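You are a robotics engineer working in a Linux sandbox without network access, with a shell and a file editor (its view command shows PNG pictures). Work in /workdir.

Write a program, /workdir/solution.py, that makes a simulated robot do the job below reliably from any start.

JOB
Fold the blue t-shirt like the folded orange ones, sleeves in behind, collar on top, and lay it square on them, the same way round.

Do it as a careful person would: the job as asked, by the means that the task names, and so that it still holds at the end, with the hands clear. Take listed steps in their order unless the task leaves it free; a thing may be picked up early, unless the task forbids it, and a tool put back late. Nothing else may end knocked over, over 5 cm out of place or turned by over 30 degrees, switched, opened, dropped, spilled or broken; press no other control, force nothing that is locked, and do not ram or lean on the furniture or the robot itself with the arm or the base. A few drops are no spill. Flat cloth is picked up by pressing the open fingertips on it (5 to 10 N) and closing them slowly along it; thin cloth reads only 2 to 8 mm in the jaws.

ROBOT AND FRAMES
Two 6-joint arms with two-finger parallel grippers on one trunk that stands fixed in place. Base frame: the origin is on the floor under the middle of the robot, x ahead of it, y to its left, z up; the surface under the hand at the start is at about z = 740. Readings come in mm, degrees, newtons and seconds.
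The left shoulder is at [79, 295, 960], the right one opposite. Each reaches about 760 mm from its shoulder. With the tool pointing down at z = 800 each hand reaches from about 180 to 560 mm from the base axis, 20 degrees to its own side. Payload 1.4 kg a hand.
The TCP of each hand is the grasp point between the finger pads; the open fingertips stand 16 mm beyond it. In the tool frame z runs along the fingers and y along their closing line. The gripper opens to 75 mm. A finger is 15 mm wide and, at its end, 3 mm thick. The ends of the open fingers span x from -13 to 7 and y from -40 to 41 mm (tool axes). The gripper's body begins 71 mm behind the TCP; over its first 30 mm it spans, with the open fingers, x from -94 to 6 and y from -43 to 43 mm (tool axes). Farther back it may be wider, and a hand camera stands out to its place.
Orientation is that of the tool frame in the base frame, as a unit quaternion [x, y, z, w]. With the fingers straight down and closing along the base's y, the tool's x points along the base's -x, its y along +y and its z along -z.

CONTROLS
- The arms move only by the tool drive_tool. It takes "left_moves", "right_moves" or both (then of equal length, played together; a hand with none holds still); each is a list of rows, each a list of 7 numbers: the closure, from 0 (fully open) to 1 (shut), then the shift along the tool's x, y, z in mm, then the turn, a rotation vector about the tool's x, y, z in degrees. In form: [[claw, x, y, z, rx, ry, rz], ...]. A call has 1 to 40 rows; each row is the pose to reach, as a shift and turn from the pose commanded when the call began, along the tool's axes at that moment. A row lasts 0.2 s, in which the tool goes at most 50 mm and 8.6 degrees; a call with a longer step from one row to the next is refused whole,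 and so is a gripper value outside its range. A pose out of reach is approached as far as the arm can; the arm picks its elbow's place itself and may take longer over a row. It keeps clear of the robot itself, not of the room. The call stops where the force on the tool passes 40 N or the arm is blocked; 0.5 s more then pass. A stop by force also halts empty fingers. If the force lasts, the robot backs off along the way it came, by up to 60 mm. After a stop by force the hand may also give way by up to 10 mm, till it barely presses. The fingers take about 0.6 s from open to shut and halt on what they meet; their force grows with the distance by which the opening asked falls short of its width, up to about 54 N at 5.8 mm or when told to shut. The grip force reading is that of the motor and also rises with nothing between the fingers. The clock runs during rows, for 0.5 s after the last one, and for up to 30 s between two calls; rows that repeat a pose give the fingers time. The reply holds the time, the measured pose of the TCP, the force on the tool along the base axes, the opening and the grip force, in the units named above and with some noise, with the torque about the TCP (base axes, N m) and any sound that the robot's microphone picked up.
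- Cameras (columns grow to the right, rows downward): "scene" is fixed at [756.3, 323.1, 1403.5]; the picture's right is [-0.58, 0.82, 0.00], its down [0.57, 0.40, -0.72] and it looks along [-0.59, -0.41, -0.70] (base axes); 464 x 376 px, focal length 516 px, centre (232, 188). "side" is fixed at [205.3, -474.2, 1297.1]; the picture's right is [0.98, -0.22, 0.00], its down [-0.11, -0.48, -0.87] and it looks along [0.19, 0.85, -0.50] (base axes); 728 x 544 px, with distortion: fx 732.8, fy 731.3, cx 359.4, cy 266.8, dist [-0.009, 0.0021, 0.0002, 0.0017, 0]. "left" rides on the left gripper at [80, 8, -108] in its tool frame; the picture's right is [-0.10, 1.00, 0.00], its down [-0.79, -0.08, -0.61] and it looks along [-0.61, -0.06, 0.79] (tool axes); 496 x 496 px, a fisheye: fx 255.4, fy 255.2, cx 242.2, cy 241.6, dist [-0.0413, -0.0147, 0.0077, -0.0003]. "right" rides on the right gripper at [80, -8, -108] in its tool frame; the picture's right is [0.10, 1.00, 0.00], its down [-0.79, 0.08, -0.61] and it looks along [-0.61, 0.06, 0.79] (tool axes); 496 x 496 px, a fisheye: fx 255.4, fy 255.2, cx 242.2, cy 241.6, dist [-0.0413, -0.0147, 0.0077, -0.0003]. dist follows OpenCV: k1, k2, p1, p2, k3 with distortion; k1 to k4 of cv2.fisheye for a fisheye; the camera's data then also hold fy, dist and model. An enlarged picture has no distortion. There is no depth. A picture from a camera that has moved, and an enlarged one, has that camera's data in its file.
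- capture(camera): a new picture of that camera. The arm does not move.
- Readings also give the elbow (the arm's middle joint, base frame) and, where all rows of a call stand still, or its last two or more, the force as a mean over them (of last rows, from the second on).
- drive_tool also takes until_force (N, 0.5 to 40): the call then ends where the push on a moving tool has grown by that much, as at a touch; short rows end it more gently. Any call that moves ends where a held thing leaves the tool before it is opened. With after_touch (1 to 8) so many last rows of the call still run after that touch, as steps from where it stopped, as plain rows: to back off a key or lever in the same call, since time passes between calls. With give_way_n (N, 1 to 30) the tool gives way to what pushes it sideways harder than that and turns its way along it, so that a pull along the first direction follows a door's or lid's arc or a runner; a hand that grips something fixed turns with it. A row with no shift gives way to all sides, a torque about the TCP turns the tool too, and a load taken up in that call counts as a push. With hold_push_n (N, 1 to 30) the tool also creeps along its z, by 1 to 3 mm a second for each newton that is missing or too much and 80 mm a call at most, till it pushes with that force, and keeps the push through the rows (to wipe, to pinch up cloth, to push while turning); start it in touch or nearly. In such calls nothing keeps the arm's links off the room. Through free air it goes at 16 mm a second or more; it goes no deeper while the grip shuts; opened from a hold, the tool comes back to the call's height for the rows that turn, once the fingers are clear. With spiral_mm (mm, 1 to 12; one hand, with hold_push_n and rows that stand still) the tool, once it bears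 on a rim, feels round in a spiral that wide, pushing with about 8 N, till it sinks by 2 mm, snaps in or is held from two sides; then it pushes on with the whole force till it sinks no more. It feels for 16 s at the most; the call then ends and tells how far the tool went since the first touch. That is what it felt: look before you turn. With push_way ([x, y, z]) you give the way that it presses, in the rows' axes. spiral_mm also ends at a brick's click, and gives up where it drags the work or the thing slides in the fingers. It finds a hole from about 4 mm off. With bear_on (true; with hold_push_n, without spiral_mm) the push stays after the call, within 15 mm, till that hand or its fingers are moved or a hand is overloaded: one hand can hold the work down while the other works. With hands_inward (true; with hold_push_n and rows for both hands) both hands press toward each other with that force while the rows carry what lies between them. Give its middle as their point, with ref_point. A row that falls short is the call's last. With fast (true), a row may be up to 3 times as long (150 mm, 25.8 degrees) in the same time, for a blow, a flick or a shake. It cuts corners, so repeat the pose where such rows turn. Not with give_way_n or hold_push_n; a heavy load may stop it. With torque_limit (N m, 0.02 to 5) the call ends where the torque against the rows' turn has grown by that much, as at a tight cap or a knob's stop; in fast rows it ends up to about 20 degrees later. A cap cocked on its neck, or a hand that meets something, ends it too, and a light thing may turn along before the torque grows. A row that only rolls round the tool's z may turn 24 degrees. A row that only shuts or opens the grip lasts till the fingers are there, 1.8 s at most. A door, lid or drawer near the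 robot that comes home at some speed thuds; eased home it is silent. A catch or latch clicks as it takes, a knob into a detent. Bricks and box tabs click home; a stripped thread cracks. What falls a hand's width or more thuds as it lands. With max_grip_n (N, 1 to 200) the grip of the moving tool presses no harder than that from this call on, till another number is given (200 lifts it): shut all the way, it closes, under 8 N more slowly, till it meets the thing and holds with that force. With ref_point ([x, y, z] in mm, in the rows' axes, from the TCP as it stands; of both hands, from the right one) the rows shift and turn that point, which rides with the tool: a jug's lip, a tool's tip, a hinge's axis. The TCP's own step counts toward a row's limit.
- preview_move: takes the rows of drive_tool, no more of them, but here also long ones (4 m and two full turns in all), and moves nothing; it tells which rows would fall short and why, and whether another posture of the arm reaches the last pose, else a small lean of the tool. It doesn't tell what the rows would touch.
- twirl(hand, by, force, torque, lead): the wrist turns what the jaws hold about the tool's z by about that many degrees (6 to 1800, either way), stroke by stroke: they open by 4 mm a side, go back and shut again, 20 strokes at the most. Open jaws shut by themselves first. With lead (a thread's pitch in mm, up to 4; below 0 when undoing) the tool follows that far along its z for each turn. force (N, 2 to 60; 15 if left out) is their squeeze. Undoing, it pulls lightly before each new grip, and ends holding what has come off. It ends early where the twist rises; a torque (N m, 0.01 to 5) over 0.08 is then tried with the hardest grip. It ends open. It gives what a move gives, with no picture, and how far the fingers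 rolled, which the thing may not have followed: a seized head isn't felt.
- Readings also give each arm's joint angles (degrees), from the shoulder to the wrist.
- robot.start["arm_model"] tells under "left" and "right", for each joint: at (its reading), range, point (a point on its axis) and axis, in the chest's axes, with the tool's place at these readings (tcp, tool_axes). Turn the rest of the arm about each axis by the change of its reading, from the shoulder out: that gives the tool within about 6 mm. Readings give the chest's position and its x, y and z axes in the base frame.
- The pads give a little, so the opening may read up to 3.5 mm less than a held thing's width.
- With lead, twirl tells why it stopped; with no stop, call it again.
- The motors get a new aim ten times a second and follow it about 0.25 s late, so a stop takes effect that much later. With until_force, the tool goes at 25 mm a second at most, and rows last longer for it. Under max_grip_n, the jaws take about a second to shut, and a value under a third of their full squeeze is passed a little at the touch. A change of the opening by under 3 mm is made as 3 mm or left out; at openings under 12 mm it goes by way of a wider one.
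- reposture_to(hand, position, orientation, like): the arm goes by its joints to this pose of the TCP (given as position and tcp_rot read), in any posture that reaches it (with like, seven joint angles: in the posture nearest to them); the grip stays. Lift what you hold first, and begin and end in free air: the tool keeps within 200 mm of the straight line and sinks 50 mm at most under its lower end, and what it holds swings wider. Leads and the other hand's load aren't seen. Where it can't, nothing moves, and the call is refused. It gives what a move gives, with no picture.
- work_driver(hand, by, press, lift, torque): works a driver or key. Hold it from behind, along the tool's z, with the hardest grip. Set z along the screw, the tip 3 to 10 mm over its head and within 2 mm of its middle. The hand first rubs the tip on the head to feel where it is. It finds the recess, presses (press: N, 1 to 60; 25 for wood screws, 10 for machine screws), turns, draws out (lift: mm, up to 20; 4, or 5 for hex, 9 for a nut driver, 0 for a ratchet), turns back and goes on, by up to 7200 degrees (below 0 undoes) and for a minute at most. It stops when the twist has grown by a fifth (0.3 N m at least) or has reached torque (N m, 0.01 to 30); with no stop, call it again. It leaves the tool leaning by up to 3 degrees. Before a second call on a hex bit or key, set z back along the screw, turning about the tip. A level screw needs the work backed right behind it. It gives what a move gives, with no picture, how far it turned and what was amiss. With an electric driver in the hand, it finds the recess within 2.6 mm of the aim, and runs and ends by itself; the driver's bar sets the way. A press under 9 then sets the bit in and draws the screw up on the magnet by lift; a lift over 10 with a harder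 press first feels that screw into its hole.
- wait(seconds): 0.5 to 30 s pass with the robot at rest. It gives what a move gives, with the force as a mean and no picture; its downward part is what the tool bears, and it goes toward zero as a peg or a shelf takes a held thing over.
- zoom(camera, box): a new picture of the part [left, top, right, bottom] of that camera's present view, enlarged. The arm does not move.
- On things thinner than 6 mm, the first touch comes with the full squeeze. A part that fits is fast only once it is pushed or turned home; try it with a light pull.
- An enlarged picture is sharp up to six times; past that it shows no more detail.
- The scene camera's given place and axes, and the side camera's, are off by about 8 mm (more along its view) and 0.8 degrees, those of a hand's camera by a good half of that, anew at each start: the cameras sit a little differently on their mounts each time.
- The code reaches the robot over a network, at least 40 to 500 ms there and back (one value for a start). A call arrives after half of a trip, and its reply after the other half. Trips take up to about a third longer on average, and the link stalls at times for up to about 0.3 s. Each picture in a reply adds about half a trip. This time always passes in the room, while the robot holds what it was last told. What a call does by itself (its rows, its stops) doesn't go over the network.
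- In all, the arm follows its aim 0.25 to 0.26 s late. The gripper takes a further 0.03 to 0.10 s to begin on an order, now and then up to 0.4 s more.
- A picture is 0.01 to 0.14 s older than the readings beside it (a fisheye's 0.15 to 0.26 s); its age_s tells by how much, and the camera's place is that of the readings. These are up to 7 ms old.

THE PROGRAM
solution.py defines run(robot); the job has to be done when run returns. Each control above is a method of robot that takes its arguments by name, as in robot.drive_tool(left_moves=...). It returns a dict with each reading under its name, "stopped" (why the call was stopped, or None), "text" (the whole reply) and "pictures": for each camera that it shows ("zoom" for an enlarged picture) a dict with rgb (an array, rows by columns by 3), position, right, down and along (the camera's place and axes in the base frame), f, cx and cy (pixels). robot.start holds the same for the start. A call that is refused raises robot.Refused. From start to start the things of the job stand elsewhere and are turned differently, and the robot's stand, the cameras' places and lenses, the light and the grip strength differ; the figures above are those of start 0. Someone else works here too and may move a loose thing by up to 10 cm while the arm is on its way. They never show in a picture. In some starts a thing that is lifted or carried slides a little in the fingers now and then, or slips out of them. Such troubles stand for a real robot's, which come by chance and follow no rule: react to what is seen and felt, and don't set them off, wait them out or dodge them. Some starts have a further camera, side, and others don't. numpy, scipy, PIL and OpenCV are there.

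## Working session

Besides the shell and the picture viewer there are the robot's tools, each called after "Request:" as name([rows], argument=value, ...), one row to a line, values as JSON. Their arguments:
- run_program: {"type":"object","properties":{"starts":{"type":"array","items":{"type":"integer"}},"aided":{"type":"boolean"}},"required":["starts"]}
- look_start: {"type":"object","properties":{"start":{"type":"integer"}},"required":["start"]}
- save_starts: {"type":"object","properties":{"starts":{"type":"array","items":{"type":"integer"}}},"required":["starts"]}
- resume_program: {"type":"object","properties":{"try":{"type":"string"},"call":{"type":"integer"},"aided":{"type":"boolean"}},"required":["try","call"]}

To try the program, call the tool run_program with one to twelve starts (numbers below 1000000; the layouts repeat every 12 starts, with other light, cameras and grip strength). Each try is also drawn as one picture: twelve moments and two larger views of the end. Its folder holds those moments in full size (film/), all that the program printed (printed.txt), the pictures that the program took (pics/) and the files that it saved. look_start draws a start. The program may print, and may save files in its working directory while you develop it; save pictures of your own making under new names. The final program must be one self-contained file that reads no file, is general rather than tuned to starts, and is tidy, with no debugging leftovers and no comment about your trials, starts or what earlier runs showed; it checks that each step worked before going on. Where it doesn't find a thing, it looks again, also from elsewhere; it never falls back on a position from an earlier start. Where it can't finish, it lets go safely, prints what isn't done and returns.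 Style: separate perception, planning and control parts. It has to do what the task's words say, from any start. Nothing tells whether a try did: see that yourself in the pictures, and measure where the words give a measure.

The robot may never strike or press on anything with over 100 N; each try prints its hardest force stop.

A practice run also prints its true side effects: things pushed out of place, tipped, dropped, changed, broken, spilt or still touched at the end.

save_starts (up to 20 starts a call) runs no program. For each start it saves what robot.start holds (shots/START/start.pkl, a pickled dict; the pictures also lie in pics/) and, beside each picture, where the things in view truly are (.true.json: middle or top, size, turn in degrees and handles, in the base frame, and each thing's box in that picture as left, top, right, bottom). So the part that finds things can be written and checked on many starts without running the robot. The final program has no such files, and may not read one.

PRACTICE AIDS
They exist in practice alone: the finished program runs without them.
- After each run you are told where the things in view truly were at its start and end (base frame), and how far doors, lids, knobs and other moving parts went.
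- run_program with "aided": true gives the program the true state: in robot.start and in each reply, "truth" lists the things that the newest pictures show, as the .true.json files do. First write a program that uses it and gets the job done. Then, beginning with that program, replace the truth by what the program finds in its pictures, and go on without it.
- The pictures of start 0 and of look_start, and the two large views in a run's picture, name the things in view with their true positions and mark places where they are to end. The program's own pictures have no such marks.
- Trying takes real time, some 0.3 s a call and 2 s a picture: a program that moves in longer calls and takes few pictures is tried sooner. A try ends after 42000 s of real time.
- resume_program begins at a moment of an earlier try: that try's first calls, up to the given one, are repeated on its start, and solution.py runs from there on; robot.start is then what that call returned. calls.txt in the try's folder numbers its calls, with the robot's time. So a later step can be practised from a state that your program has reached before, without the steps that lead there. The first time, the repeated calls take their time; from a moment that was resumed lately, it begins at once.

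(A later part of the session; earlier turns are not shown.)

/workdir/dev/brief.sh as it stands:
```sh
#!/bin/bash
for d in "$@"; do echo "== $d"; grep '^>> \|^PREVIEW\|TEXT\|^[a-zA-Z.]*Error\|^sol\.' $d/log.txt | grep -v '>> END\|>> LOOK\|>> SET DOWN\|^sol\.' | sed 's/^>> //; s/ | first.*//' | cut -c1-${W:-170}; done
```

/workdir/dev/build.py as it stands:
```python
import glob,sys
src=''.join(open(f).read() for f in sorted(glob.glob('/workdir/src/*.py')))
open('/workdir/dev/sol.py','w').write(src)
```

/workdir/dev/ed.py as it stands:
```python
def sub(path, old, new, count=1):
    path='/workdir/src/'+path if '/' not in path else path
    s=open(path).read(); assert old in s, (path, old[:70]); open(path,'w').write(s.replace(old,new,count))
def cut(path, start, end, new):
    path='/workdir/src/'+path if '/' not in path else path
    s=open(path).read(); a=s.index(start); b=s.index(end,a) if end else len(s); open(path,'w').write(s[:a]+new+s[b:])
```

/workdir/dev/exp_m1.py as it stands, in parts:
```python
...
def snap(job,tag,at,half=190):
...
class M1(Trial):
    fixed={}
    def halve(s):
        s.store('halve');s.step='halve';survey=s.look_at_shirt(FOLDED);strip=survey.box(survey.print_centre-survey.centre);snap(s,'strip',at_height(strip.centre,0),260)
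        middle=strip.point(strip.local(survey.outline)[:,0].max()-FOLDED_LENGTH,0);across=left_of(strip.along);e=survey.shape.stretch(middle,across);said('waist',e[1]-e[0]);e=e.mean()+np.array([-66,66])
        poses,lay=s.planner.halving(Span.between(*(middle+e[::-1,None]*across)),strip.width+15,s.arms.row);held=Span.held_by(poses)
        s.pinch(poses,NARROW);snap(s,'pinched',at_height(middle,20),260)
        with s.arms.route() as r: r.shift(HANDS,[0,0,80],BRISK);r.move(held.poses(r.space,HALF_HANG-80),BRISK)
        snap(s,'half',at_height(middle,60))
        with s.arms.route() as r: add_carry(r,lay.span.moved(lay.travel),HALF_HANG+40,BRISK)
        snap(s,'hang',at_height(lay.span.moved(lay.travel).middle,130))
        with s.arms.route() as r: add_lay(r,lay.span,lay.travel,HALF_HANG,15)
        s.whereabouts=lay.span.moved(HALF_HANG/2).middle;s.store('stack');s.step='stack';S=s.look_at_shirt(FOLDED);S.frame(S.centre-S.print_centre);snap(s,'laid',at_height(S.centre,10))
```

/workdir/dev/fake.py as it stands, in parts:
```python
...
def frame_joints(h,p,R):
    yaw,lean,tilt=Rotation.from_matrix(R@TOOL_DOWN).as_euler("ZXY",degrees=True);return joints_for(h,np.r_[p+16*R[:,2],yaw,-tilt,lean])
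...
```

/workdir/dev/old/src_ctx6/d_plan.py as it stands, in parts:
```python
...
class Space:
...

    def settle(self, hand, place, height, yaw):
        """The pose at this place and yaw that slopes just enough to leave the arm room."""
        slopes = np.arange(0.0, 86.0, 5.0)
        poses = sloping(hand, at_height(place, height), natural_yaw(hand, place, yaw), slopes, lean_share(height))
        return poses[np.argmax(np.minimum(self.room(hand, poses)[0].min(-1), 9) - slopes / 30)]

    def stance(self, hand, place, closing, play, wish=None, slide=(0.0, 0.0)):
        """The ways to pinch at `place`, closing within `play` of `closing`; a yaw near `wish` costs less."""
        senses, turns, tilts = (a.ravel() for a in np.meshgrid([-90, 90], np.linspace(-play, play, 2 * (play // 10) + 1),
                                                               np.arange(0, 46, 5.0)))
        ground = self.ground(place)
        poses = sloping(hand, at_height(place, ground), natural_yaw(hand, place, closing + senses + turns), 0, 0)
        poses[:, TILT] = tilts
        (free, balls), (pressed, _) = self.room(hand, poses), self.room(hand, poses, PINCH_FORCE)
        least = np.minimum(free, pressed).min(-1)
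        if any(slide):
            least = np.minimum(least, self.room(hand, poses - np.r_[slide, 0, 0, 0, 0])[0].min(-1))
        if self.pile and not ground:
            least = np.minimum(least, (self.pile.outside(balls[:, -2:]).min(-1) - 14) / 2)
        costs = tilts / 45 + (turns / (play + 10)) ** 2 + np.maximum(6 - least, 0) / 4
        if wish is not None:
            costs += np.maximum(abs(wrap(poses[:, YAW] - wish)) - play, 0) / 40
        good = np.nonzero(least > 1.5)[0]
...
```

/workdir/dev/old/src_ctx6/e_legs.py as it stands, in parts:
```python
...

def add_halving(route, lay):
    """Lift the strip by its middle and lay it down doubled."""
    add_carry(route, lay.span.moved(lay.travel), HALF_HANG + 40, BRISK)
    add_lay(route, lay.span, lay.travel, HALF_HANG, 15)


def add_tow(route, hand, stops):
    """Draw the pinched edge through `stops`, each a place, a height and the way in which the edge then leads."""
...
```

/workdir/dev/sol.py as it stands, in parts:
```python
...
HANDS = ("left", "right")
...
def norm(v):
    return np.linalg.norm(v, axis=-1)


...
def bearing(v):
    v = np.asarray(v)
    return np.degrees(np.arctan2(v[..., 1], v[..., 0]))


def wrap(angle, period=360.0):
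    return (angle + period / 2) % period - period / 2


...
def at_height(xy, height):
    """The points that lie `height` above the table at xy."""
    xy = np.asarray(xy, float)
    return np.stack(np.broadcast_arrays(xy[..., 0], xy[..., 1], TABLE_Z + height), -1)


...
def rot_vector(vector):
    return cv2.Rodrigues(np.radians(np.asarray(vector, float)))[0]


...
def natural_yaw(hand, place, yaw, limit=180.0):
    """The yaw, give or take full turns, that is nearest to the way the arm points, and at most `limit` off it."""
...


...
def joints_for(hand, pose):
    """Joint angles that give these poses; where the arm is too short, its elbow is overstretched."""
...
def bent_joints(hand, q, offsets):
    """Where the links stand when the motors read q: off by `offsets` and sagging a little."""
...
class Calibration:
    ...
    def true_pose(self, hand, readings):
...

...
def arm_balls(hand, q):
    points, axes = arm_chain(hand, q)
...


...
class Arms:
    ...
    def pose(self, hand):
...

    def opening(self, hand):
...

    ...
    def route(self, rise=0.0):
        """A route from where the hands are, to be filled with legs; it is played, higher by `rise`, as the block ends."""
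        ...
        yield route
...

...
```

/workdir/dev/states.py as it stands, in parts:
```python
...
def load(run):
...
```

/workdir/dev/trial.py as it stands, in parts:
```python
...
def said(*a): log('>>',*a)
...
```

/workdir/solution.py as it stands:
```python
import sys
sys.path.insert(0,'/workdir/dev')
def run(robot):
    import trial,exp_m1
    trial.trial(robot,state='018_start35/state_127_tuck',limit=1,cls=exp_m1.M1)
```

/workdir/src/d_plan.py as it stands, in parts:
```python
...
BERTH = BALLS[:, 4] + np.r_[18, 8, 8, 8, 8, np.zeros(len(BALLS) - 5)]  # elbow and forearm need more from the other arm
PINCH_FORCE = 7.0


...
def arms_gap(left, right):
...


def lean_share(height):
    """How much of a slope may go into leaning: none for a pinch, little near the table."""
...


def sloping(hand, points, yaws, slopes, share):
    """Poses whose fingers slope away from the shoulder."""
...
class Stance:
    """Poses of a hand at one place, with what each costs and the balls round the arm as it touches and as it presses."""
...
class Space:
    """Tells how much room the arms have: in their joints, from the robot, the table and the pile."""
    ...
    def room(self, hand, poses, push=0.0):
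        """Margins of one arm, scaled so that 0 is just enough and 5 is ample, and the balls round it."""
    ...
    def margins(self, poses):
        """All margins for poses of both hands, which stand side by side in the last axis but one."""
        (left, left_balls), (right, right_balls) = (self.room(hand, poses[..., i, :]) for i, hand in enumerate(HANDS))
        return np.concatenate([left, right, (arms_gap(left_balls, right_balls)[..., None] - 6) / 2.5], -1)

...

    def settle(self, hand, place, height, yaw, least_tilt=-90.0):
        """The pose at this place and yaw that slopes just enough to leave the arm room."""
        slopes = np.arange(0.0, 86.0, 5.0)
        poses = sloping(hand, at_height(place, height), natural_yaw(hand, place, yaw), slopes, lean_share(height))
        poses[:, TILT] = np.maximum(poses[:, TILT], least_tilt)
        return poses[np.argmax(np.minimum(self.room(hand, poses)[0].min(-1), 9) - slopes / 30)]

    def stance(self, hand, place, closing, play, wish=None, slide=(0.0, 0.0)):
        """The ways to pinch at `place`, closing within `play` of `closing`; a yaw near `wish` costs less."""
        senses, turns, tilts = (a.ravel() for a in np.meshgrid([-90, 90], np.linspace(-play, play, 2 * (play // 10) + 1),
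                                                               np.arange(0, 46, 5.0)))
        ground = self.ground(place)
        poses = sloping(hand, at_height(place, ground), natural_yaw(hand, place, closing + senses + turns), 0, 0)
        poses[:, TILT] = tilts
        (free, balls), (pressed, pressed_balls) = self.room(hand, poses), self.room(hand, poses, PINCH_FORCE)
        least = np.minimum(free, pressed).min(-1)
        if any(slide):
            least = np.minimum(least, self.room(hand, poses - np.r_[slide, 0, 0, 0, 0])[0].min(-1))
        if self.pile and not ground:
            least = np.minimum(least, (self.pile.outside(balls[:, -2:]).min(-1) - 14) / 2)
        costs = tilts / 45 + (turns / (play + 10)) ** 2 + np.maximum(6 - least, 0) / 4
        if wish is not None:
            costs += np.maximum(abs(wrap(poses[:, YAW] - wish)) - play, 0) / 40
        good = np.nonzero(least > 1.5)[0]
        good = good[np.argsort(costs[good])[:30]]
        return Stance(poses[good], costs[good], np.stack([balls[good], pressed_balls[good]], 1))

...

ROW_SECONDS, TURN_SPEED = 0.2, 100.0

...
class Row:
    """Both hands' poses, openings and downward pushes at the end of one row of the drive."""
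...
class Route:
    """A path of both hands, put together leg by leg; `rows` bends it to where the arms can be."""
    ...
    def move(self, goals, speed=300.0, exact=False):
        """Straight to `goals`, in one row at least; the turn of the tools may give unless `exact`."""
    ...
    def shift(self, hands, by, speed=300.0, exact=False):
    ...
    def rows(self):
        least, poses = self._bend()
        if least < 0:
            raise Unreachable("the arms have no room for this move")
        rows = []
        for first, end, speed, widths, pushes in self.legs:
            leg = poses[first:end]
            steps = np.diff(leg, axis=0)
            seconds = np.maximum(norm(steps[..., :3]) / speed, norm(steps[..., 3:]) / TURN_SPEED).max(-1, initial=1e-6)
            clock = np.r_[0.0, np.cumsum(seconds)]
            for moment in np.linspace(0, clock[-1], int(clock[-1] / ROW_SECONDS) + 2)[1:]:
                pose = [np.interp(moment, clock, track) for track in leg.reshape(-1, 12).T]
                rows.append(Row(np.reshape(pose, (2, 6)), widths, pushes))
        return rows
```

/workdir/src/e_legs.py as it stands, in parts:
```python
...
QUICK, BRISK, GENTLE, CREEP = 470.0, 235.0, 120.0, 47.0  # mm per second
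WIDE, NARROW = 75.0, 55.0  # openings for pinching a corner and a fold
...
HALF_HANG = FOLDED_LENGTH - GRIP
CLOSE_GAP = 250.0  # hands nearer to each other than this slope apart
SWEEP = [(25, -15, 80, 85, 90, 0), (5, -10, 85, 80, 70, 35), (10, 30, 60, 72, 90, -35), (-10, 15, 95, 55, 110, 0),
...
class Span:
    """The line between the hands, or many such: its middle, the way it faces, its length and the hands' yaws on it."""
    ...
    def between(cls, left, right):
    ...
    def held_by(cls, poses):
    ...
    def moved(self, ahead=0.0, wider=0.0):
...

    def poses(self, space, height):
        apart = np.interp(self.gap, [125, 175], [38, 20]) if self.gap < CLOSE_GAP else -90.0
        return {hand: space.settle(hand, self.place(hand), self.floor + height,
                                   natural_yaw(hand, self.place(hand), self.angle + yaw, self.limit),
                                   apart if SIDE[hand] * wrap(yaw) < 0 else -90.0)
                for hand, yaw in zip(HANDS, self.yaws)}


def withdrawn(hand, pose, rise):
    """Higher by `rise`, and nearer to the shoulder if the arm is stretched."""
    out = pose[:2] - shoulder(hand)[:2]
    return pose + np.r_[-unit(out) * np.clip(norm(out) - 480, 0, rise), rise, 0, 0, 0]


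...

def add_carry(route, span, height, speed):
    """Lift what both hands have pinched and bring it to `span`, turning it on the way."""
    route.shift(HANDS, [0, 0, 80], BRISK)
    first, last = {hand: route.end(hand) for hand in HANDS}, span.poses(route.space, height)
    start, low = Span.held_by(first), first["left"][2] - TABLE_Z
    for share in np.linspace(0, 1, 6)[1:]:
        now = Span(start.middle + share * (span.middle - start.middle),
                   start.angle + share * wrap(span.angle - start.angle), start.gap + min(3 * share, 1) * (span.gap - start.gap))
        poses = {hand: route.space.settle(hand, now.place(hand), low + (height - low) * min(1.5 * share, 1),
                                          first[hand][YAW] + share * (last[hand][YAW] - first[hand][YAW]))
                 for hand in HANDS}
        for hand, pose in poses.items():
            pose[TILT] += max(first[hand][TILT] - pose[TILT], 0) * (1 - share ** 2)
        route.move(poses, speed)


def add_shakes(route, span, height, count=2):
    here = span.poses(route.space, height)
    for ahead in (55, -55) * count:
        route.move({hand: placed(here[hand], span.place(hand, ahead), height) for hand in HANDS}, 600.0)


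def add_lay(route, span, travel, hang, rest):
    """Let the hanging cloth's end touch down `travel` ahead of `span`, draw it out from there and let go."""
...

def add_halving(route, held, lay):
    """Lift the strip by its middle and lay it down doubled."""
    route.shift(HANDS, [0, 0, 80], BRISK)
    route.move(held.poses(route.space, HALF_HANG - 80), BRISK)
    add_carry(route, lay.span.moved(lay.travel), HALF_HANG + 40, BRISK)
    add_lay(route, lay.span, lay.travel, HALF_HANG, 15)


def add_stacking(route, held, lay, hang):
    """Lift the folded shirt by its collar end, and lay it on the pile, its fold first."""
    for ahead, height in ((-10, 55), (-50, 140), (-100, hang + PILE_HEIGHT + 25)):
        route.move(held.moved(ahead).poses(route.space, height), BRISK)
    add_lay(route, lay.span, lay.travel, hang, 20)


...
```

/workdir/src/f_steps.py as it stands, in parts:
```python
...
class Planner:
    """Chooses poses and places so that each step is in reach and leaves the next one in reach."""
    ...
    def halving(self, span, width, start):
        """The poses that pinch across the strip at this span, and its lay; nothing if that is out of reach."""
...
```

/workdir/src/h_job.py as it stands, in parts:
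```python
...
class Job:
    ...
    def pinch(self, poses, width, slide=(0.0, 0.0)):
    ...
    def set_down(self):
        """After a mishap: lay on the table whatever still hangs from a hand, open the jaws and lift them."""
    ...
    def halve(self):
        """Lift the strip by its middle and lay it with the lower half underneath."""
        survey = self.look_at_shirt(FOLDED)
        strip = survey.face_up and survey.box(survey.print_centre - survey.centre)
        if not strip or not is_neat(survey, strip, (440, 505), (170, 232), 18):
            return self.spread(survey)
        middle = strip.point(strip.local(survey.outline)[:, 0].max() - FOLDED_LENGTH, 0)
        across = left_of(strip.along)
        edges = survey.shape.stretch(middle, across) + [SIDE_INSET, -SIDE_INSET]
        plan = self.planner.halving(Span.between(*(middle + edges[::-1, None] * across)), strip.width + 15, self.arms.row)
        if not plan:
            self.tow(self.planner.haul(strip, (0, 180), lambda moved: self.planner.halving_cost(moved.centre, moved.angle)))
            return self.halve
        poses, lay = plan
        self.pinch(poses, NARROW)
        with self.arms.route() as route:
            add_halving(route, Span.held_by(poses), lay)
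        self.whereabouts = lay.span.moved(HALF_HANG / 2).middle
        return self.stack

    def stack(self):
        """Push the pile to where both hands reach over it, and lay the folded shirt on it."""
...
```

View /tmp/m.png

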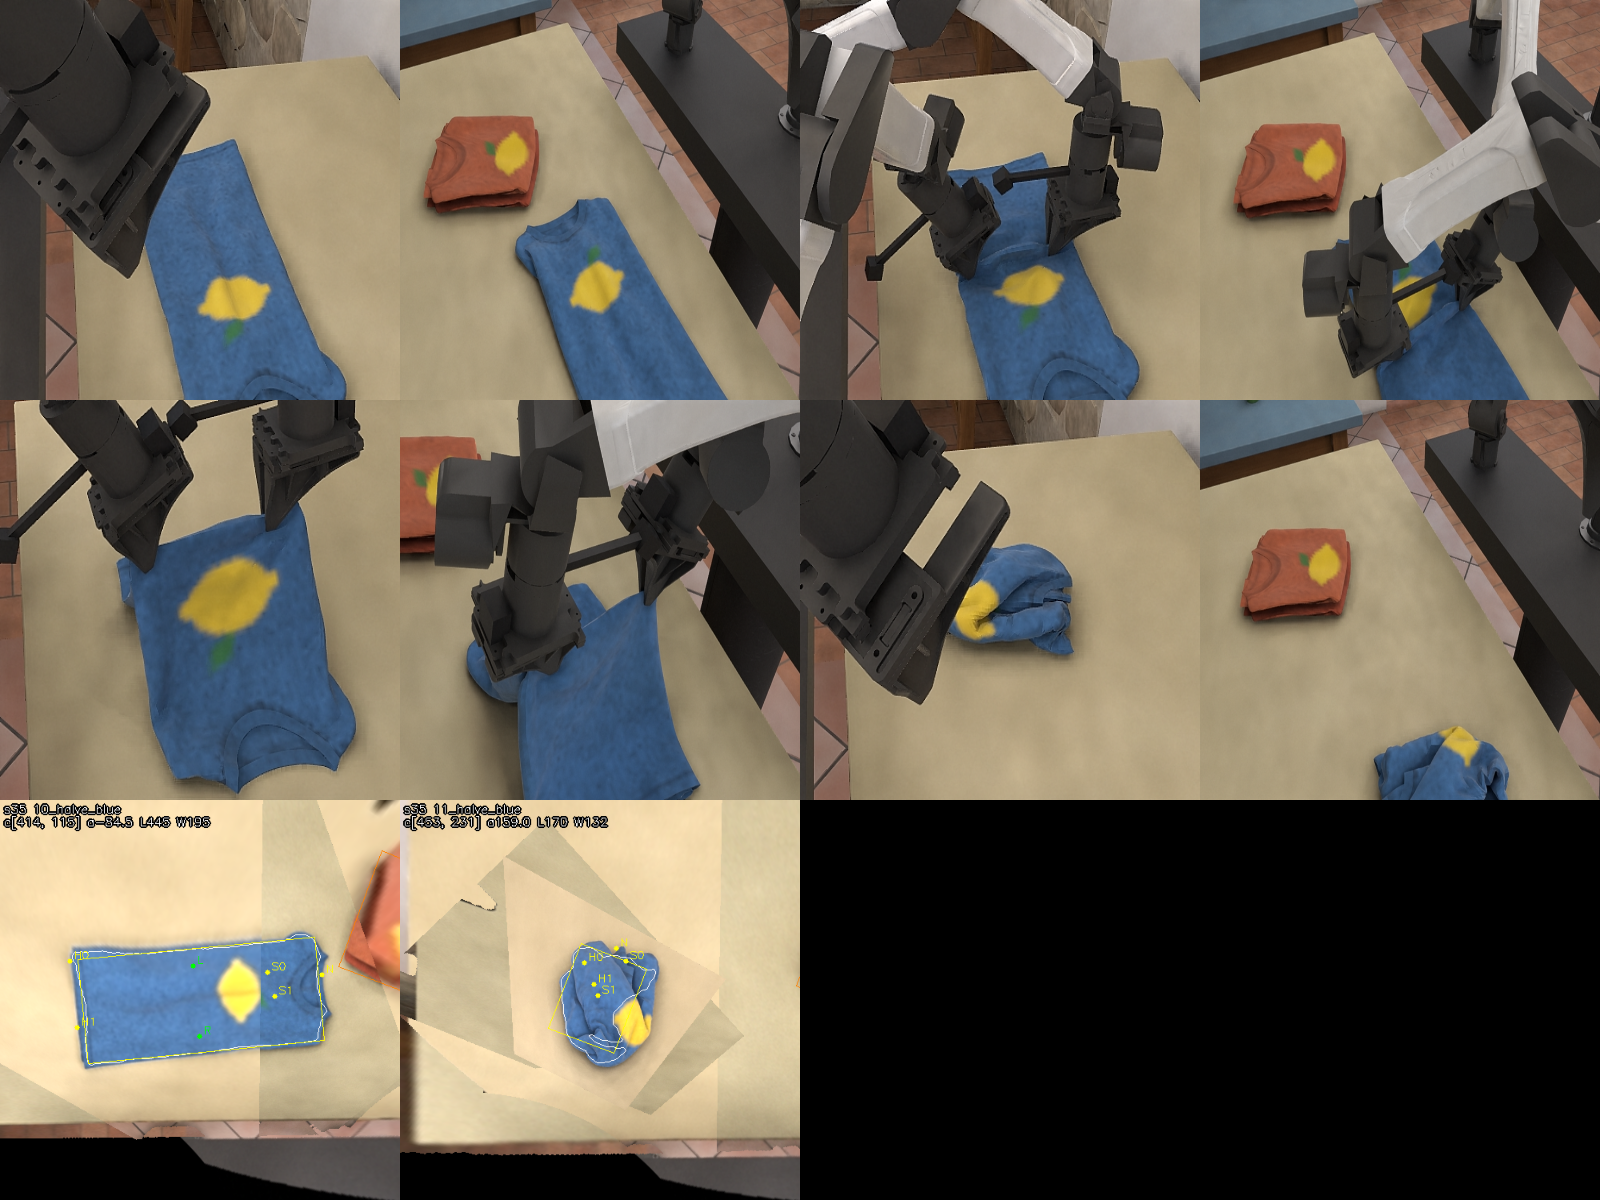

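```bash
cd /workdir; grep -v '^>>' runs/023_start35/log.txt | grep drive | cut -c1-220; cat > dev/rows.py <<'E'
"""rows.py run call : true poses commanded in that drive call"""
import sys;sys.path.insert(0,'/workdir/dev')
from fake import *
import glob
def calls(run):
    f=open(f'/workdir/runs/{run}/calls.pkl','rb');out=[]
    while True:
        try: out.append(pickle.load(f))
        except EOFError: return out
if __name__=='__main__':
    run=sys.argv[1];C=pickle.load(open(sorted(glob.glob(f'/workdir/runs/{run}/state*'))[0],'rb'))['calibration'];cs=[c for c in calls(run) if c[1]=='drive_tool']
    for (n0,_,_,r0),(n,_,kw,r) in zip(cs,cs[1:]):
        if str(n) not in sys.argv[2:]: continue
        print('call',n,kw.get('fast'),r['stopped'])
        for i in range(len(kw['left_moves'])):
            P=[]
            for h in HANDS:
                R0=Rotation.from_quat(r0[h+'_tcp_rot']).as_matrix();row=kw[h+'_moves'][i];P.append(C.true_pose(h,frame_joints(h,r0[h+'_position']+R0@row[1:4],R0@rot_vector(row[4:]))))
            print(i+1,np.round(P[0]),np.round(P[1]),'gap',round(norm(P[0][:3]-P[1][:3])),round(bearing(P[0][:2]-P[1][:2])))
        P=[C.true_pose(h,np.delete(r[h+'_joint angles'],2)) for h in HANDS];print('end',np.round(P[0]),np.round(P[1]),round(norm(P[0][:3]-P[1][:3])))
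E
python3 dev/rows.py 023_start35 $(grep 'left the tool' runs/023_start35/log.txt | head -1 | cut -d' ' -f1 | tr -d '#'); grep -c "left the tool" runs/01[78]_start*/log.txt; grep -h -B3 "^#.*left the tool" runs/01[78]_start*/log.txt | cut -c1-200
```

```text
#129 drive_tool t=174.2 real=1/1 rows=6 {'fast': True} L [274, 221, 1125] F[1, 1, -2] w40.4 R [246, -187, 1122] F[-1, 0, -1] w40.2 
#135 drive_tool t=180.5 real=16/22 rows=19 {'fast': True} L [492, 335, 759] F[0, 0, 6] w3.7 R [538, -80, 759] F[-4, -2, 6] w3.2 
#137 drive_tool t=186.4 real=35/59 rows=24 {'fast': True} L [544, 349, 860] F[-5, 0, -2] w40.1 R [536, -102, 862] F[12, 3, 0] w40.2 
#139 drive_tool t=188.6 real=1/61 rows=7 {'fast': True} L [270, 212, 1127] F[0, 0, -2] w40.1 R [249, -187, 1125] F[0, -1, -2] w40.2 
#149 drive_tool t=212.4 real=37/125 rows=30 {'fast': True} L [487, 126, 760] F[0, 1, 5] w6.6 R [345, 112, 763] F[0, 2, 7] w6.4 
#153 drive_tool t=214.5 real=16/148 rows=4 {'fast': True} L [486, 128, 890] F[-10, 4, -3] w6.6 R [342, 106, 885] F[-5, -11, -3] w6.2 
#157 drive_tool t=217.2 real=20/177 rows=9 {'fast': True} L [536, 208, 1018] F[1, 0, 0] w6.4 R [412, 93, 973] F[1, 0, 0] w0.0 stopped in row 6 (right hand): the held thing left the tool; the commanded pose is now the mea
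    self._drive(moves, bool(fast), aims, rows[len(moves[0]) - 1])
  File "/workdir/dev/sol.py", line 1732, in _drive
#159 drive_tool t=228.1 real=60/258 rows=34 {'fast': True} L [351, 234, 883] F[-2, 0, -6] w74.6 R [268, -364, 1113] F[0, -1, -1] w74.8 
#161 drive_tool t=230.2 real=3/261 rows=6 {'fast': True} L [272, 218, 1123] F[2, -1, 5] w74.6 R [248, -184, 1116] F[-1, -1, -2] w74.8 
call 157 True stopped in row 6 (right hand): the held thing left the tool; the commanded pose is now the measured one
1 [480. 131. 909.   8.  13.  -5.] [343. 115. 903.   7.  37.  -2.] gap 138 7
2 [480. 131. 949.   9.  19.  -8.] [344. 116. 943.   7.  39.  -1.] gap 137 6
3 [503. 165. 961.  24.  22. -10.] [376. 120. 955.  20.  38.  13.] gap 135 20
4 [523. 198. 973.  38.  20. -10.] [412. 125. 966.  34.  38.   6.] gap 133 33
5 [532. 213. 979.  46.  20. -12.] [431. 129. 972.  41.  43.   1.] gap 132 40
6 [541. 228. 984.  53.  20. -14.] [450. 132. 978.  48.  48.  -5.] gap 133 46
7 [556. 256. 988.  63.  13. -17.] [490. 142. 981.  62.  52. -16.] gap 132 60
8 [563. 269. 988.  69.  10. -19.] [511. 149. 980.  70.  54. -24.] gap 131 67
9 [570. 281. 988.  76.   8. -19.] [532. 155. 980.  77.  56. -32.] gap 132 73
end [535. 212. 995.  45.  21. -14.] [410. 108. 952.  42.  35.  -0.] 168
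runs/017_start24/log.txt:0
runs/017_start25/log.txt:0
runs/017_start26/log.txt:0
runs/017_start27/log.txt:0
runs/017_start28/log.txt:0
runs/017_start29/log.txt:0
runs/017_start30/log.txt:0
runs/017_start31/log.txt:0
runs/017_start32/log.txt:0
runs/017_start33/log.txt:0
runs/017_start34/log.txt:0
runs/017_start35/log.txt:0
runs/018_start24/log.txt:0
runs/018_start25/log.txt:0
runs/018_start26/log.txt:4
runs/018_start27/log.txt:0
runs/018_start28/log.txt:0
runs/018_start29/log.txt:0
runs/018_start30/log.txt:0
runs/018_start31/log.txt:0
runs/018_start32/log.txt:0
runs/018_start33/log.txt:0
runs/018_start34/log.txt:0
runs/018_start35/log.txt:0
>> packet lay [480, -120] -5.0 238 3.3 [270, 270]
#184 drive_tool t=249.5 real=138/3800 rows=37 {'fast': True} L [393, -42, 756] F[-2, -2, 7] w12.3 R [553, -24, 761] F[-3, -3, 1] w4.8 
>> pinch ('l', [405, -35, 5, 30], 'err', [0, -13, 5], 12.3) ('r', [557, -23, 5, 30], 'err', [7, 0, 8], 4.8)
#186 drive_tool t=253.7 real=97/3905 rows=34 {'fast': True} L [715, -54, 1002] F[0, 0, 1] w0.0 R [696, -223, 978] F[-1, 1, -1] w4.4 stopped in row 15 (left hand): the held thing left the tool; the com
```

```bash
cd /workdir; python3 - <<'E'
import sys;sys.path.insert(0,'/workdir/dev')
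from rows import *
run='023_start35';C=pickle.load(open(sorted(glob.glob(f'/workdir/runs/{run}/state*'))[0],'rb'))['calibration'];cs={c[0]:c for c in calls(run)}
r0=cs[153][3];kw=cs[157][2]
def near(Q):
    B=[arm_balls(h,q) for h,q in zip(HANDS,Q)];D=norm(B[0][:,None]-B[1])-BALLS[:,4][:,None]-BALLS[:,4];k=np.argsort(D.ravel())[:3];return [(int(i//17),int(i%17),round(D.ravel()[i])) for i in k]
for i in range(9):
    Q=[]
    for h in HANDS:
        R0=Rotation.from_quat(r0[h+'_tcp_rot']).as_matrix();row=kw[h+'_moves'][i];Q.append(frame_joints(h,r0[h+'_position']+R0@row[1:4],R0@rot_vector(row[4:])))
    print(i+1,Q[0],Q[1],'read',near(Q),'true',near([bent_joints(h,q,C.errors[h][:6]) for h,q in zip(HANDS,Q)]))
print([cs[157][3][h+'_joint angles'] for h in HANDS]);print(cs[157][3]['text'][:1500]);print(C.errors)
E
ls runs/023_start35/film runs/023_start35/pics; tail -22 runs/023_start35/calls.txt | cut -c1-100
```

```text
1 [20.7 35.6 68.5 59.4 93.9 29.5] [ 62.6  37.7  70.1  50.6 122.8  46.7] read [(14, 11, 15), (14, 10, 17), (14, 12, 21)] true [(14, 11, 12), (14, 10, 16), (14, 12, 21)]
2 [20.8 28.  72.3 56.7 94.3 31. ] [ 63.1  35.3  66.   54.9 124.1  46.1] read [(14, 11, 16), (14, 12, 19), (14, 10, 26)] true [(14, 11, 12), (14, 12, 18), (14, 10, 23)]
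3 [16.7 26.5 72.8 54.9 98.6 41.4] [ 53.6  26.7  79.6  34.7 102.7  31.4] read [(14, 11, 10), (14, 9, 16), (13, 11, 20)] true [(14, 11, 6), (13, 11, 18), (14, 9, 18)]
4 [ 12.7  31.7  61.6  63.6 101.4  51.1] [50.4 35.7 62.  44.1 97.3 13.7] read [(14, 11, 11), (14, 12, 17), (14, 9, 26)] true [(14, 11, 9), (14, 12, 13), (13, 11, 24)]
5 [ 10.8  32.   60.1  64.3 102.4  56.8] [50.  35.2 63.8 38.1 97.7  3.9] read [(14, 11, 15), (14, 12, 20), (14, 10, 29)] true [(14, 11, 14), (14, 12, 17), (14, 10, 26)]
6 [  9.   32.2  58.8  64.8 103.3  62.5] [48.9 33.5 68.5 29.2 95.8 -6. ] read [(14, 11, 22), (14, 10, 25), (14, 12, 28)] true [(14, 10, 20), (14, 11, 20), (14, 12, 24)]
7 [ 3.  35.7 52.6 68.  97.  67.5] [ 45.8  36.8  66.7  21.9  88.4 -25.4] read [(14, 10, 23), (14, 11, 29), (14, 12, 46)] true [(14, 10, 20), (14, 11, 28), (14, 12, 44)]
8 [ 0.6 37.  50.8 68.7 94.7 71. ] [ 44.3  38.4  67.5  15.8  84.3 -36.4] read [(14, 10, 23), (14, 11, 43), (14, 12, 57)] true [(14, 10, 20), (14, 11, 44), (14, 12, 55)]
9 [-1.2 38.3 48.9 69.5 94.  75.5] [ 42.7  40.4  68.1   9.7  79.6 -47.1] read [(14, 10, 25), (14, 11, 62), (14, 12, 68)] true [(14, 10, 23), (14, 11, 63), (14, 12, 67)]
[[10.3, 30.7, 0.0, 59.0, 64.3, 100.7, 56.1], [50.0, 35.4, 0.0, 64.3, 45.0, 96.9, 3.5]]
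time_s: 217.2
left_position: [535.7, 208.1, 1018.4]
left_tcp_rot: [-0.397, 0.885, -0.047, 0.237]
left_force: [0.7, 0.2, 0.3]
left_moment: [0.02, -0.03, -0.06]
left_grip_width: 6.4
left_gripper_force: 47.9
left_joint angles: [10.3, 30.7, 0.0, 59.0, 64.3, 100.7, 56.1]
left_elbow: [212.1, 272.0, 1187.0]
right_position: [411.9, 92.8, 972.9]
right_tcp_rot: [-0.359, 0.881, 0.086, 0.296]
right_force: [0.7, -0.4, 0.5]
right_moment: [-0.09, 0.07, 0.02]
right_grip_width: 0.0
right_gripper_force: 43.2
right_joint angles: [50.0, 35.4, 0.0, 64.3, 45.0, 96.9, 3.5]
right_elbow: [171.0, -167.9, 1175.2]
left joints allow a turn about the tool's z of: [140.0, -60.0]
right joints allow a turn about the tool's z of: [110.0, -120.0]
chest position: [-0.0, 0.0, 959.9]
chest axes: [[1.0, 0.0, 0.0], [0.0, 1.0, 0.0], [0.0, 0.0, 1.0]]
stopped in row 6 (right hand): the held thing left the tool; the commanded pose is now the measured one
{'left': array([-0.7,  0.1, -0. ,  1.7, -1.8, -0.7,  0.2, -0.8, -0.4, -0.2, -0.2, -0.1]), 'right': array([ 0.5,  0.2,  0. , -0.6, -1.7,  3.4, -0. ,  1.2, -0.2, -0. , -0.1, -0.1])}
runs/023_start35/film:
00_164s.png
01_174s.png
02_174s.png
03_186s.png
04_191s.png
05_191s.png
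06_206s.png
07_206s.png
08_217s.png
09_230s.png
10_230s.png
11_232s.png

runs/023_start35/pics:
152_left.json
152_left.png
153_right.json
153_right.png
154_zoom.json
154_zoom.png
155_zoom.json
155_zoom.png
163_left.json
163_left.png
164_right.json
164_right.png
165_zoom.json
165_zoom.png
166_zoom.json
166_zoom.png
167_scene.json
167_scene.png
168_zoom.json
168_zoom.png
169_side.json
169_side.png
170_zoom.json
170_zoom.png
174_zoom.json
174_zoom.png
175_zoom.json
175_zoom.png
178_zoom.json
178_zoom.png
179_zoom.json
179_zoom.png
188_left.json
188_left.png
189_right.json
189_right.png
190_zoom.json
190_zoom.png
191_zoom.json
191_zoom.png
192_zoom.json
192_zoom.png
193_zoom.json
193_zoom.png
146 191.0 s capture
147 191.2 s zoom
148 205.7 s preview_move
149 212.4 s drive_tool
150 212.5 s zoom
151 212.7 s zoom
152 212.9 s preview_move
153 214.5 s drive_tool
154 214.6 s zoom
155 214.8 s zoom
156 215.1 s preview_move
157 217.2 s drive_tool
158 220.3 s preview_move
159 228.1 s drive_tool
160 228.2 s preview_move
161 230.2 s drive_tool
162 230.3 s capture
163 230.5 s capture
164 230.9 s zoom
165 231.1 s zoom
166 232.1 s zoom
167 232.3 s zoom
```

```bash
cd /workdir/dev; python3 - <<'E'
from ed import *
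cut('e_legs.py',"    def poses(self, space, height):","def withdrawn(",'''    def poses(self, space, height):
        places = [self.place(hand) for hand in HANDS]
        yaws = [natural_yaw(hand, place, self.angle + yaw, self.limit) for hand, place, yaw in zip(HANDS, places, self.yaws)]
        if self.gap < CLOSE_GAP:
            return space.settle_both(places, self.floor + height, yaws)
        return {hand: space.settle(hand, place, self.floor + height, yaw) for hand, place, yaw in zip(HANDS, places, yaws)}


''')
sub('e_legs.py',"CLOSE_GAP = 250.0  # hands nearer to each other than this slope apart","CLOSE_GAP = 250.0  # hands nearer to each other than this have to slope apart")
cut('d_plan.py',"    def settle(self","    def stance(",'''    def settle(self, hand, place, height, yaw):
        """The pose at this place and yaw that slopes just enough to leave the arm room."""
        slopes = np.arange(0.0, 86.0, 5.0)
        poses = sloping(hand, at_height(place, height), natural_yaw(hand, place, yaw), slopes, lean_share(height))
        return poses[np.argmax(np.minimum(self.room(hand, poses)[0].min(-1), 9) - slopes / 30)]

    def settle_both(self, places, height, yaws):
        """Likewise for two hands that are so near that they could meet."""
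        tilts, leans = (a.ravel() for a in np.meshgrid(np.arange(-30.0, 81, 10), lean_share(height) * np.arange(-60.0, 61, 12)))
        stances = []
        for hand, place, yaw in zip(HANDS, places, yaws):
            poses = np.stack(np.broadcast_arrays(*at_height(place, height), yaw, tilts, leans), -1)
            margins, balls = self.room(hand, poses)
            costs = (tilts ** 2 + leans ** 2) / 60 ** 2 + (np.maximum(8 - margins.min(-1), 0) / 4) ** 2
            best = np.argsort(costs)[:50]
            stances.append(Stance(poses[best], costs[best], balls[best]))
        left, right = stances
        costs = left.costs[:, None] + right.costs + (np.maximum(36 - arms_gap(left.balls[:, None], right.balls), 0) / 14) ** 2
        i, j = np.unravel_index(costs.argmin(), costs.shape)
        return {"left": left.poses[i], "right": right.poses[j]}

''')
sub('d_plan.py',"[..., None] - 6) / 2.5]","[..., None] - 6) / 4]")
sub('d_plan.py',"ROW_SECONDS, TURN_SPEED = 0.2, 100.0","ROW_SECONDS = 0.2\nTURN_SPEED, LADEN_TURN_SPEED = 100.0, 60.0  # degrees per second; the soft wrists trail in quick turns")
sub('d_plan.py',"""            seconds = np.maximum(norm(steps[..., :3]) / speed, norm(steps[..., 3:]) / TURN_SPEED)""","""            turn_speed = TURN_SPEED if widths.any() or norm(leg[0, 0, :3] - leg[0, 1, :3]) > CLOSE_GAP else LADEN_TURN_SPEED
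            seconds = np.maximum(norm(steps[..., :3]) / speed, norm(steps[..., 3:]) / turn_speed)""")
sub('e_legs.py',"CLOSE_GAP = 250.0  # hands nearer to each other than this have to slope apart\n","")
sub('d_plan.py',"PINCH_FORCE = 7.0\n","CLOSE_GAP = 250.0  # hands nearer to each other than this have to slope apart\nPINCH_FORCE = 7.0\n")
cut('e_legs.py',"def add_carry(","def add_shakes(",'''def add_carry(route, span, height, speed, rise=80.0):
    """Lift what both hands have pinched by `rise`, and bring it to `span`, turning it on the way."""
    route.shift(HANDS, [0, 0, 60], BRISK)
    start = Span.held_by({hand: route.end(hand) for hand in HANDS})
    end = Span.held_by(span.poses(route.space, height))
    turn = wrap(end.angle - start.angle)
    rolls = np.add(end.yaws, end.angle) - np.add(start.yaws, start.angle) - turn
    for share in np.linspace(0, 1, 5):
        now = Span(start.middle + share * (span.middle - start.middle), start.angle + share * turn,
                   start.gap + min(0.5 + 2 * share, 1) * (span.gap - start.gap), start.yaws + share * rolls, 180.0)
        route.move(now.poses(route.space, rise + (height - rise) * min(1.5 * share, 1)), speed)


''')
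cut('e_legs.py',"def add_halving(","def add_stacking",'''def add_halving(route, lay):
    """Lift the strip by its middle and lay it down doubled."""
    add_carry(route, lay.span.moved(lay.travel, -6), HALF_HANG + 40, BRISK, HALF_HANG - 10)
    add_lay(route, lay.span, lay.travel, HALF_HANG, 15)


''')
sub('f_steps.py',"add_halving(route, Span.held_by(poses), lay)","add_halving(route, lay)")
sub('h_job.py',"add_halving(route, Span.held_by(poses), lay)","add_halving(route, lay)")
cut('/workdir/dev/exp_m1.py',"        s.pinch(poses,NARROW)","        snap(s,'hang'","""        s.pinch(poses,NARROW)
        with s.arms.route() as r: add_carry(r,lay.span.moved(lay.travel,-6),HALF_HANG+40,BRISK,HALF_HANG-10)
        said('held',[s.arms.opening(h) for h in HANDS],norm(s.arms.pose('left')[:3]-s.arms.pose('right')[:3]))
""")
sub('/workdir/dev/exp_m1.py',";snap(s,'strip',at_height(strip.centre,0),260)","")
sub('/workdir/dev/exp_m1.py',"    fixed={}\n","    fixed={}\n    def set_down(s): raise Timeout\n")
E
cat > /tmp/m1.py <<'E'
import sys;sys.path.insert(0,'/workdir/dev')
from kit import *
d=pickle.load(open('/workdir/runs/023_start35/state_137_halve.pkl','rb'));S=Space(d['calibration'],d['pile']);P=Planner(S);t=time.time()
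poses,lay=P.halving(Span.between(np.array([477,131.]),np.array([346,118.])),210,d['row']);print(time.time()-t,lay)
r=Route(S,Row(np.array(list(poses.values())),np.zeros(2),np.zeros(2)));add_halving(r,lay)
for w in r.rows():
    Q=[joints_for(h,p) for h,p in zip(HANDS,w.poses)];print(np.round(w.poses).astype(int).tolist(),round(norm(w.poses[0,:3]-w.poses[1,:3])),round(arms_gap(*[arm_balls(h,q) for h,q in zip(HANDS,Q)])),round(S.margins(w.poses)[:-1].min()),[round(q[3]) for q in Q])
E
cd ..; python3 dev/build.py; python3 /tmp/m1.py
```

```text
19.448283672332764 Lay(span=Span(middle=array([320., 280.]), angle=np.float64(-15.0), gap=np.float64(127.64345787011217), yaws=(np.float64(80.0), np.float64(100.0)), limit=105.0, floor=0.0), travel=np.float64(238.5), cost=np.float64(1.2443775909433106))
[[477, 131, 770, -5, -1, 0], [346, 118, 770, 16, 42, 0]] 132 29 14 [62, 8]
[[477, 131, 800, -5, 0, -2], [346, 118, 800, 16, 44, 1]] 132 23 14 [66, 8]
[[476, 131, 833, -7, -3, -12], [347, 118, 833, 17, 39, 7]] 130 20 15 [73, 15]
[[476, 131, 870, -7, -3, -22], [347, 118, 870, 16, 32, 14]] 129 30 9 [78, 24]
[[475, 131, 906, -6, -2, -31], [348, 118, 906, 16, 23, 20]] 128 40 8 [79, 37]
[[475, 131, 944, -5, -1, -40], [348, 118, 944, 16, 14, 26]] 127 51 7 [81, 51]
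[[484, 144, 950, 1, 3, -35], [362, 120, 950, 22, 21, 26]] 124 54 16 [72, 47]
[[493, 158, 956, 7, 6, -31], [376, 122, 956, 28, 27, 25]] 122 51 21 [66, 41]
[[502, 172, 962, 13, 9, -27], [390, 124, 962, 33, 34, 25]] 122 48 25 [63, 35]
[[515, 191, 972, 21, 8, -27], [413, 128, 972, 42, 39, 25]] 120 51 25 [63, 35]
[[527, 211, 981, 29, 8, -27], [435, 132, 981, 51, 44, 25]] 122 57 25 [63, 36]
[[532, 218, 984, 32, 5, -27], [444, 134, 984, 55, 44, 15]] 121 42 19 [67, 42]
[[536, 225, 986, 35, 3, -27], [454, 137, 986, 58, 44, 6]] 120 33 14 [71, 45]
[[540, 232, 989, 39, 0, -28], [464, 139, 989, 62, 44, -4]] 120 31 12 [74, 44]
[[544, 239, 991, 43, -1, -27], [473, 141, 991, 65, 44, -14]] 121 33 9 [76, 42]
[[548, 246, 994, 47, -2, -27], [483, 143, 994, 68, 43, -23]] 122 42 8 [76, 37]
[[557, 262, 994, 56, -2, -26], [509, 152, 994, 77, 47, -30]] 120 52 13 [72, 26]
[[566, 277, 994, 64, -2, -26], [535, 160, 994, 85, 52, -36]] 122 54 16 [69, 17]
[[567, 280, 994, 65, -1, -26], [534, 157, 994, 85, 52, -36]] 128 57 14 [70, 17]
[[567, 280, 994, 65, -1, -26], [534, 157, 994, 85, 52, -36]] 128 57 14 [70, 17]
[[567, 280, 994, 65, -1, -26], [534, 157, 994, 85, 52, -36]] 128 57 14 [70, 17]
[[567, 280, 974, 65, -6, -25], [534, 157, 974, 85, 46, -36]] 128 56 14 [70, 21]
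[[567, 280, 954, 65, -11, -25], [534, 157, 954, 85, 41, -36]] 128 57 12 [71, 24]
[[541, 287, 937, 65, -11, -21], [508, 164, 937, 85, 41, -28]] 128 55 18 [69, 30]
[[515, 294, 920, 65, -11, -17], [482, 170, 920, 85, 41, -20]] 128 54 16 [68, 34]
[[490, 301, 904, 65, -10, -12], [457, 177, 904, 85, 41, -12]] 128 55 14 [67, 38]
[[465, 307, 875, 65, -10, -11], [432, 184, 875, 85, 38, -10]] 128 49 18 [61, 36]
[[440, 314, 847, 65, -10, -9], [407, 191, 847, 85, 35, -8]] 128 44 21 [55, 34]
[[415, 321, 818, 65, -10, -7], [382, 197, 818, 85, 33, -7]] 128 40 23 [49, 33]
[[390, 327, 790, 65, -10, -5], [357, 204, 790, 85, 30, -5]] 128 36 23 [44, 33]
[[372, 332, 778, 65, -14, -7], [339, 209, 778, 85, 27, -7]] 128 37 21 [41, 35]
[[354, 337, 767, 65, -17, -9], [321, 214, 767, 85, 24, -9]] 128 40 17 [39, 38]
[[337, 342, 755, 65, -20, -11], [303, 218, 755, 85, 20, -11]] 128 36 12 [37, 42]
[[327, 344, 755, 65, -20, -11], [294, 221, 755, 85, 20, -11]] 128 35 13 [37, 42]
[[317, 347, 755, 65, -20, -11], [284, 224, 755, 85, 20, -11]] 128 35 14 [36, 41]
[[317, 347, 755, 65, -20, -11], [284, 224, 755, 85, 20, -11]] 128 34 13 [36, 42]
[[300, 351, 755, 65, -20, -11], [267, 228, 755, 85, 20, -11]] 128 33 14 [35, 42]
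[[283, 356, 755, 65, -20, -11], [250, 233, 755, 84, 20, -11]] 128 32 6 [35, 42]
[[283, 356, 785, 65, -20, -11], [250, 233, 785, 85, 20, -9]] 128 33 7 [41, 48]
[[283, 356, 815, 65, -20, -11], [240, 204, 815, 86, 19, -7]] 158 55 5 [48, 47]
[[283, 356, 845, 65, -20, -11], [230, 176, 845, 85, 19, -7]] 188 80 12 [55, 45]
```

```bash
cd /workdir; sed -i 's#018_start35/state_127_tuck#023_start35/state_137_halve#' solution.py; cat > dev/snaps.py <<'E'
import cv2,glob,sys,numpy as np
c=[]
for run in sys.argv[1:]:
    a=[cv2.imread(f) for f in sorted(glob.glob(f'/workdir/runs/{run}/snap*'))];t=[cv2.resize(cv2.imread(f),(400,400)) for f in sorted(glob.glob(f'/workdir/runs/{run}/top*blue*'))[-4:]]
    c+=[x[:,i:i+400] for x in a for i in range(0,x.shape[1],400)]+t
while len(c)%4:c.append(c[0]*0)
cv2.imwrite('/tmp/m.png',np.vstack([np.hstack(c[i:i+4]) for i in range(0,len(c),4)]))
E
```

```text
(no output)
```

Request:
resume_program(try="023_start35", call=137, aided=true)

```text
start 35: the program ran to its end; ended at 234 s after 24 calls; force stops 0; side effects: none; picture: runs/024_start35/film.png
truly, at the start (base frame, mm): blue t-shirt middle [500.0, 82.0, 766.0], its own corners (two of the hem, then the upper outer ends) [[446.0, 57.0, 746.0], [470.0, 105.0, 742.0], [511.0, 49.0, 741.0], [493.0, 228.0, 747.0]], the middle of its top edge [539.0, 122.0, 742.0], 20% lying open; folded orange t-shirt middle [569.0, -292.0, 771.0], turned -111.0 degrees
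truly, at the end (base frame, mm): blue t-shirt middle [409.0, 275.0, 753.0], its own corners (two of the hem, then the upper outer ends) [[517.0, 308.0, 747.0], [469.0, 179.0, 745.0], [465.0, 241.0, 746.0], [465.0, 233.0, 758.0]], the middle of its top edge [530.0, 243.0, 742.0], 31% lying open
0 steps ['>> DONE\n']
```

```bash
cd /workdir; W=260 dev/brief.sh runs/024_start35; python3 dev/snaps.py 024_start35
```

```text
== runs/024_start35
box c[415, 118] a-84.5 L447 W197 ragged 15 -10
waist 199.0
packet lay [320, 300] -20.0 238 1.2 [90, 90]
pinch ('l', [478, 132, 6, 0], 'err', [2, 0, -1], 6.2) ('r', [347, 119, 6, 35], 'err', [-2, 2, 2], 6.5)
held [5.8, 5.9] 119.96734100299865
SNAP hang HH 129 SS 25 [[568.0, 281.0, 782.0], [522.0, 161.0, 772.0], [542.0, 212.0, 821.0], [556.0, 192.0, 827.0]] [570.0, 224.0, 764.0]
box c[400, 278] a71.6 L190 W225 ragged 29 -93
frame c[402, 285] a71.6 L206 W225
SNAP laid HH 138 SS 14 [[517.0, 308.0, 747.0], [469.0, 179.0, 745.0], [465.0, 241.0, 746.0], [465.0, 233.0, 758.0]] [530.0, 243.0, 742.0]
DONE
```

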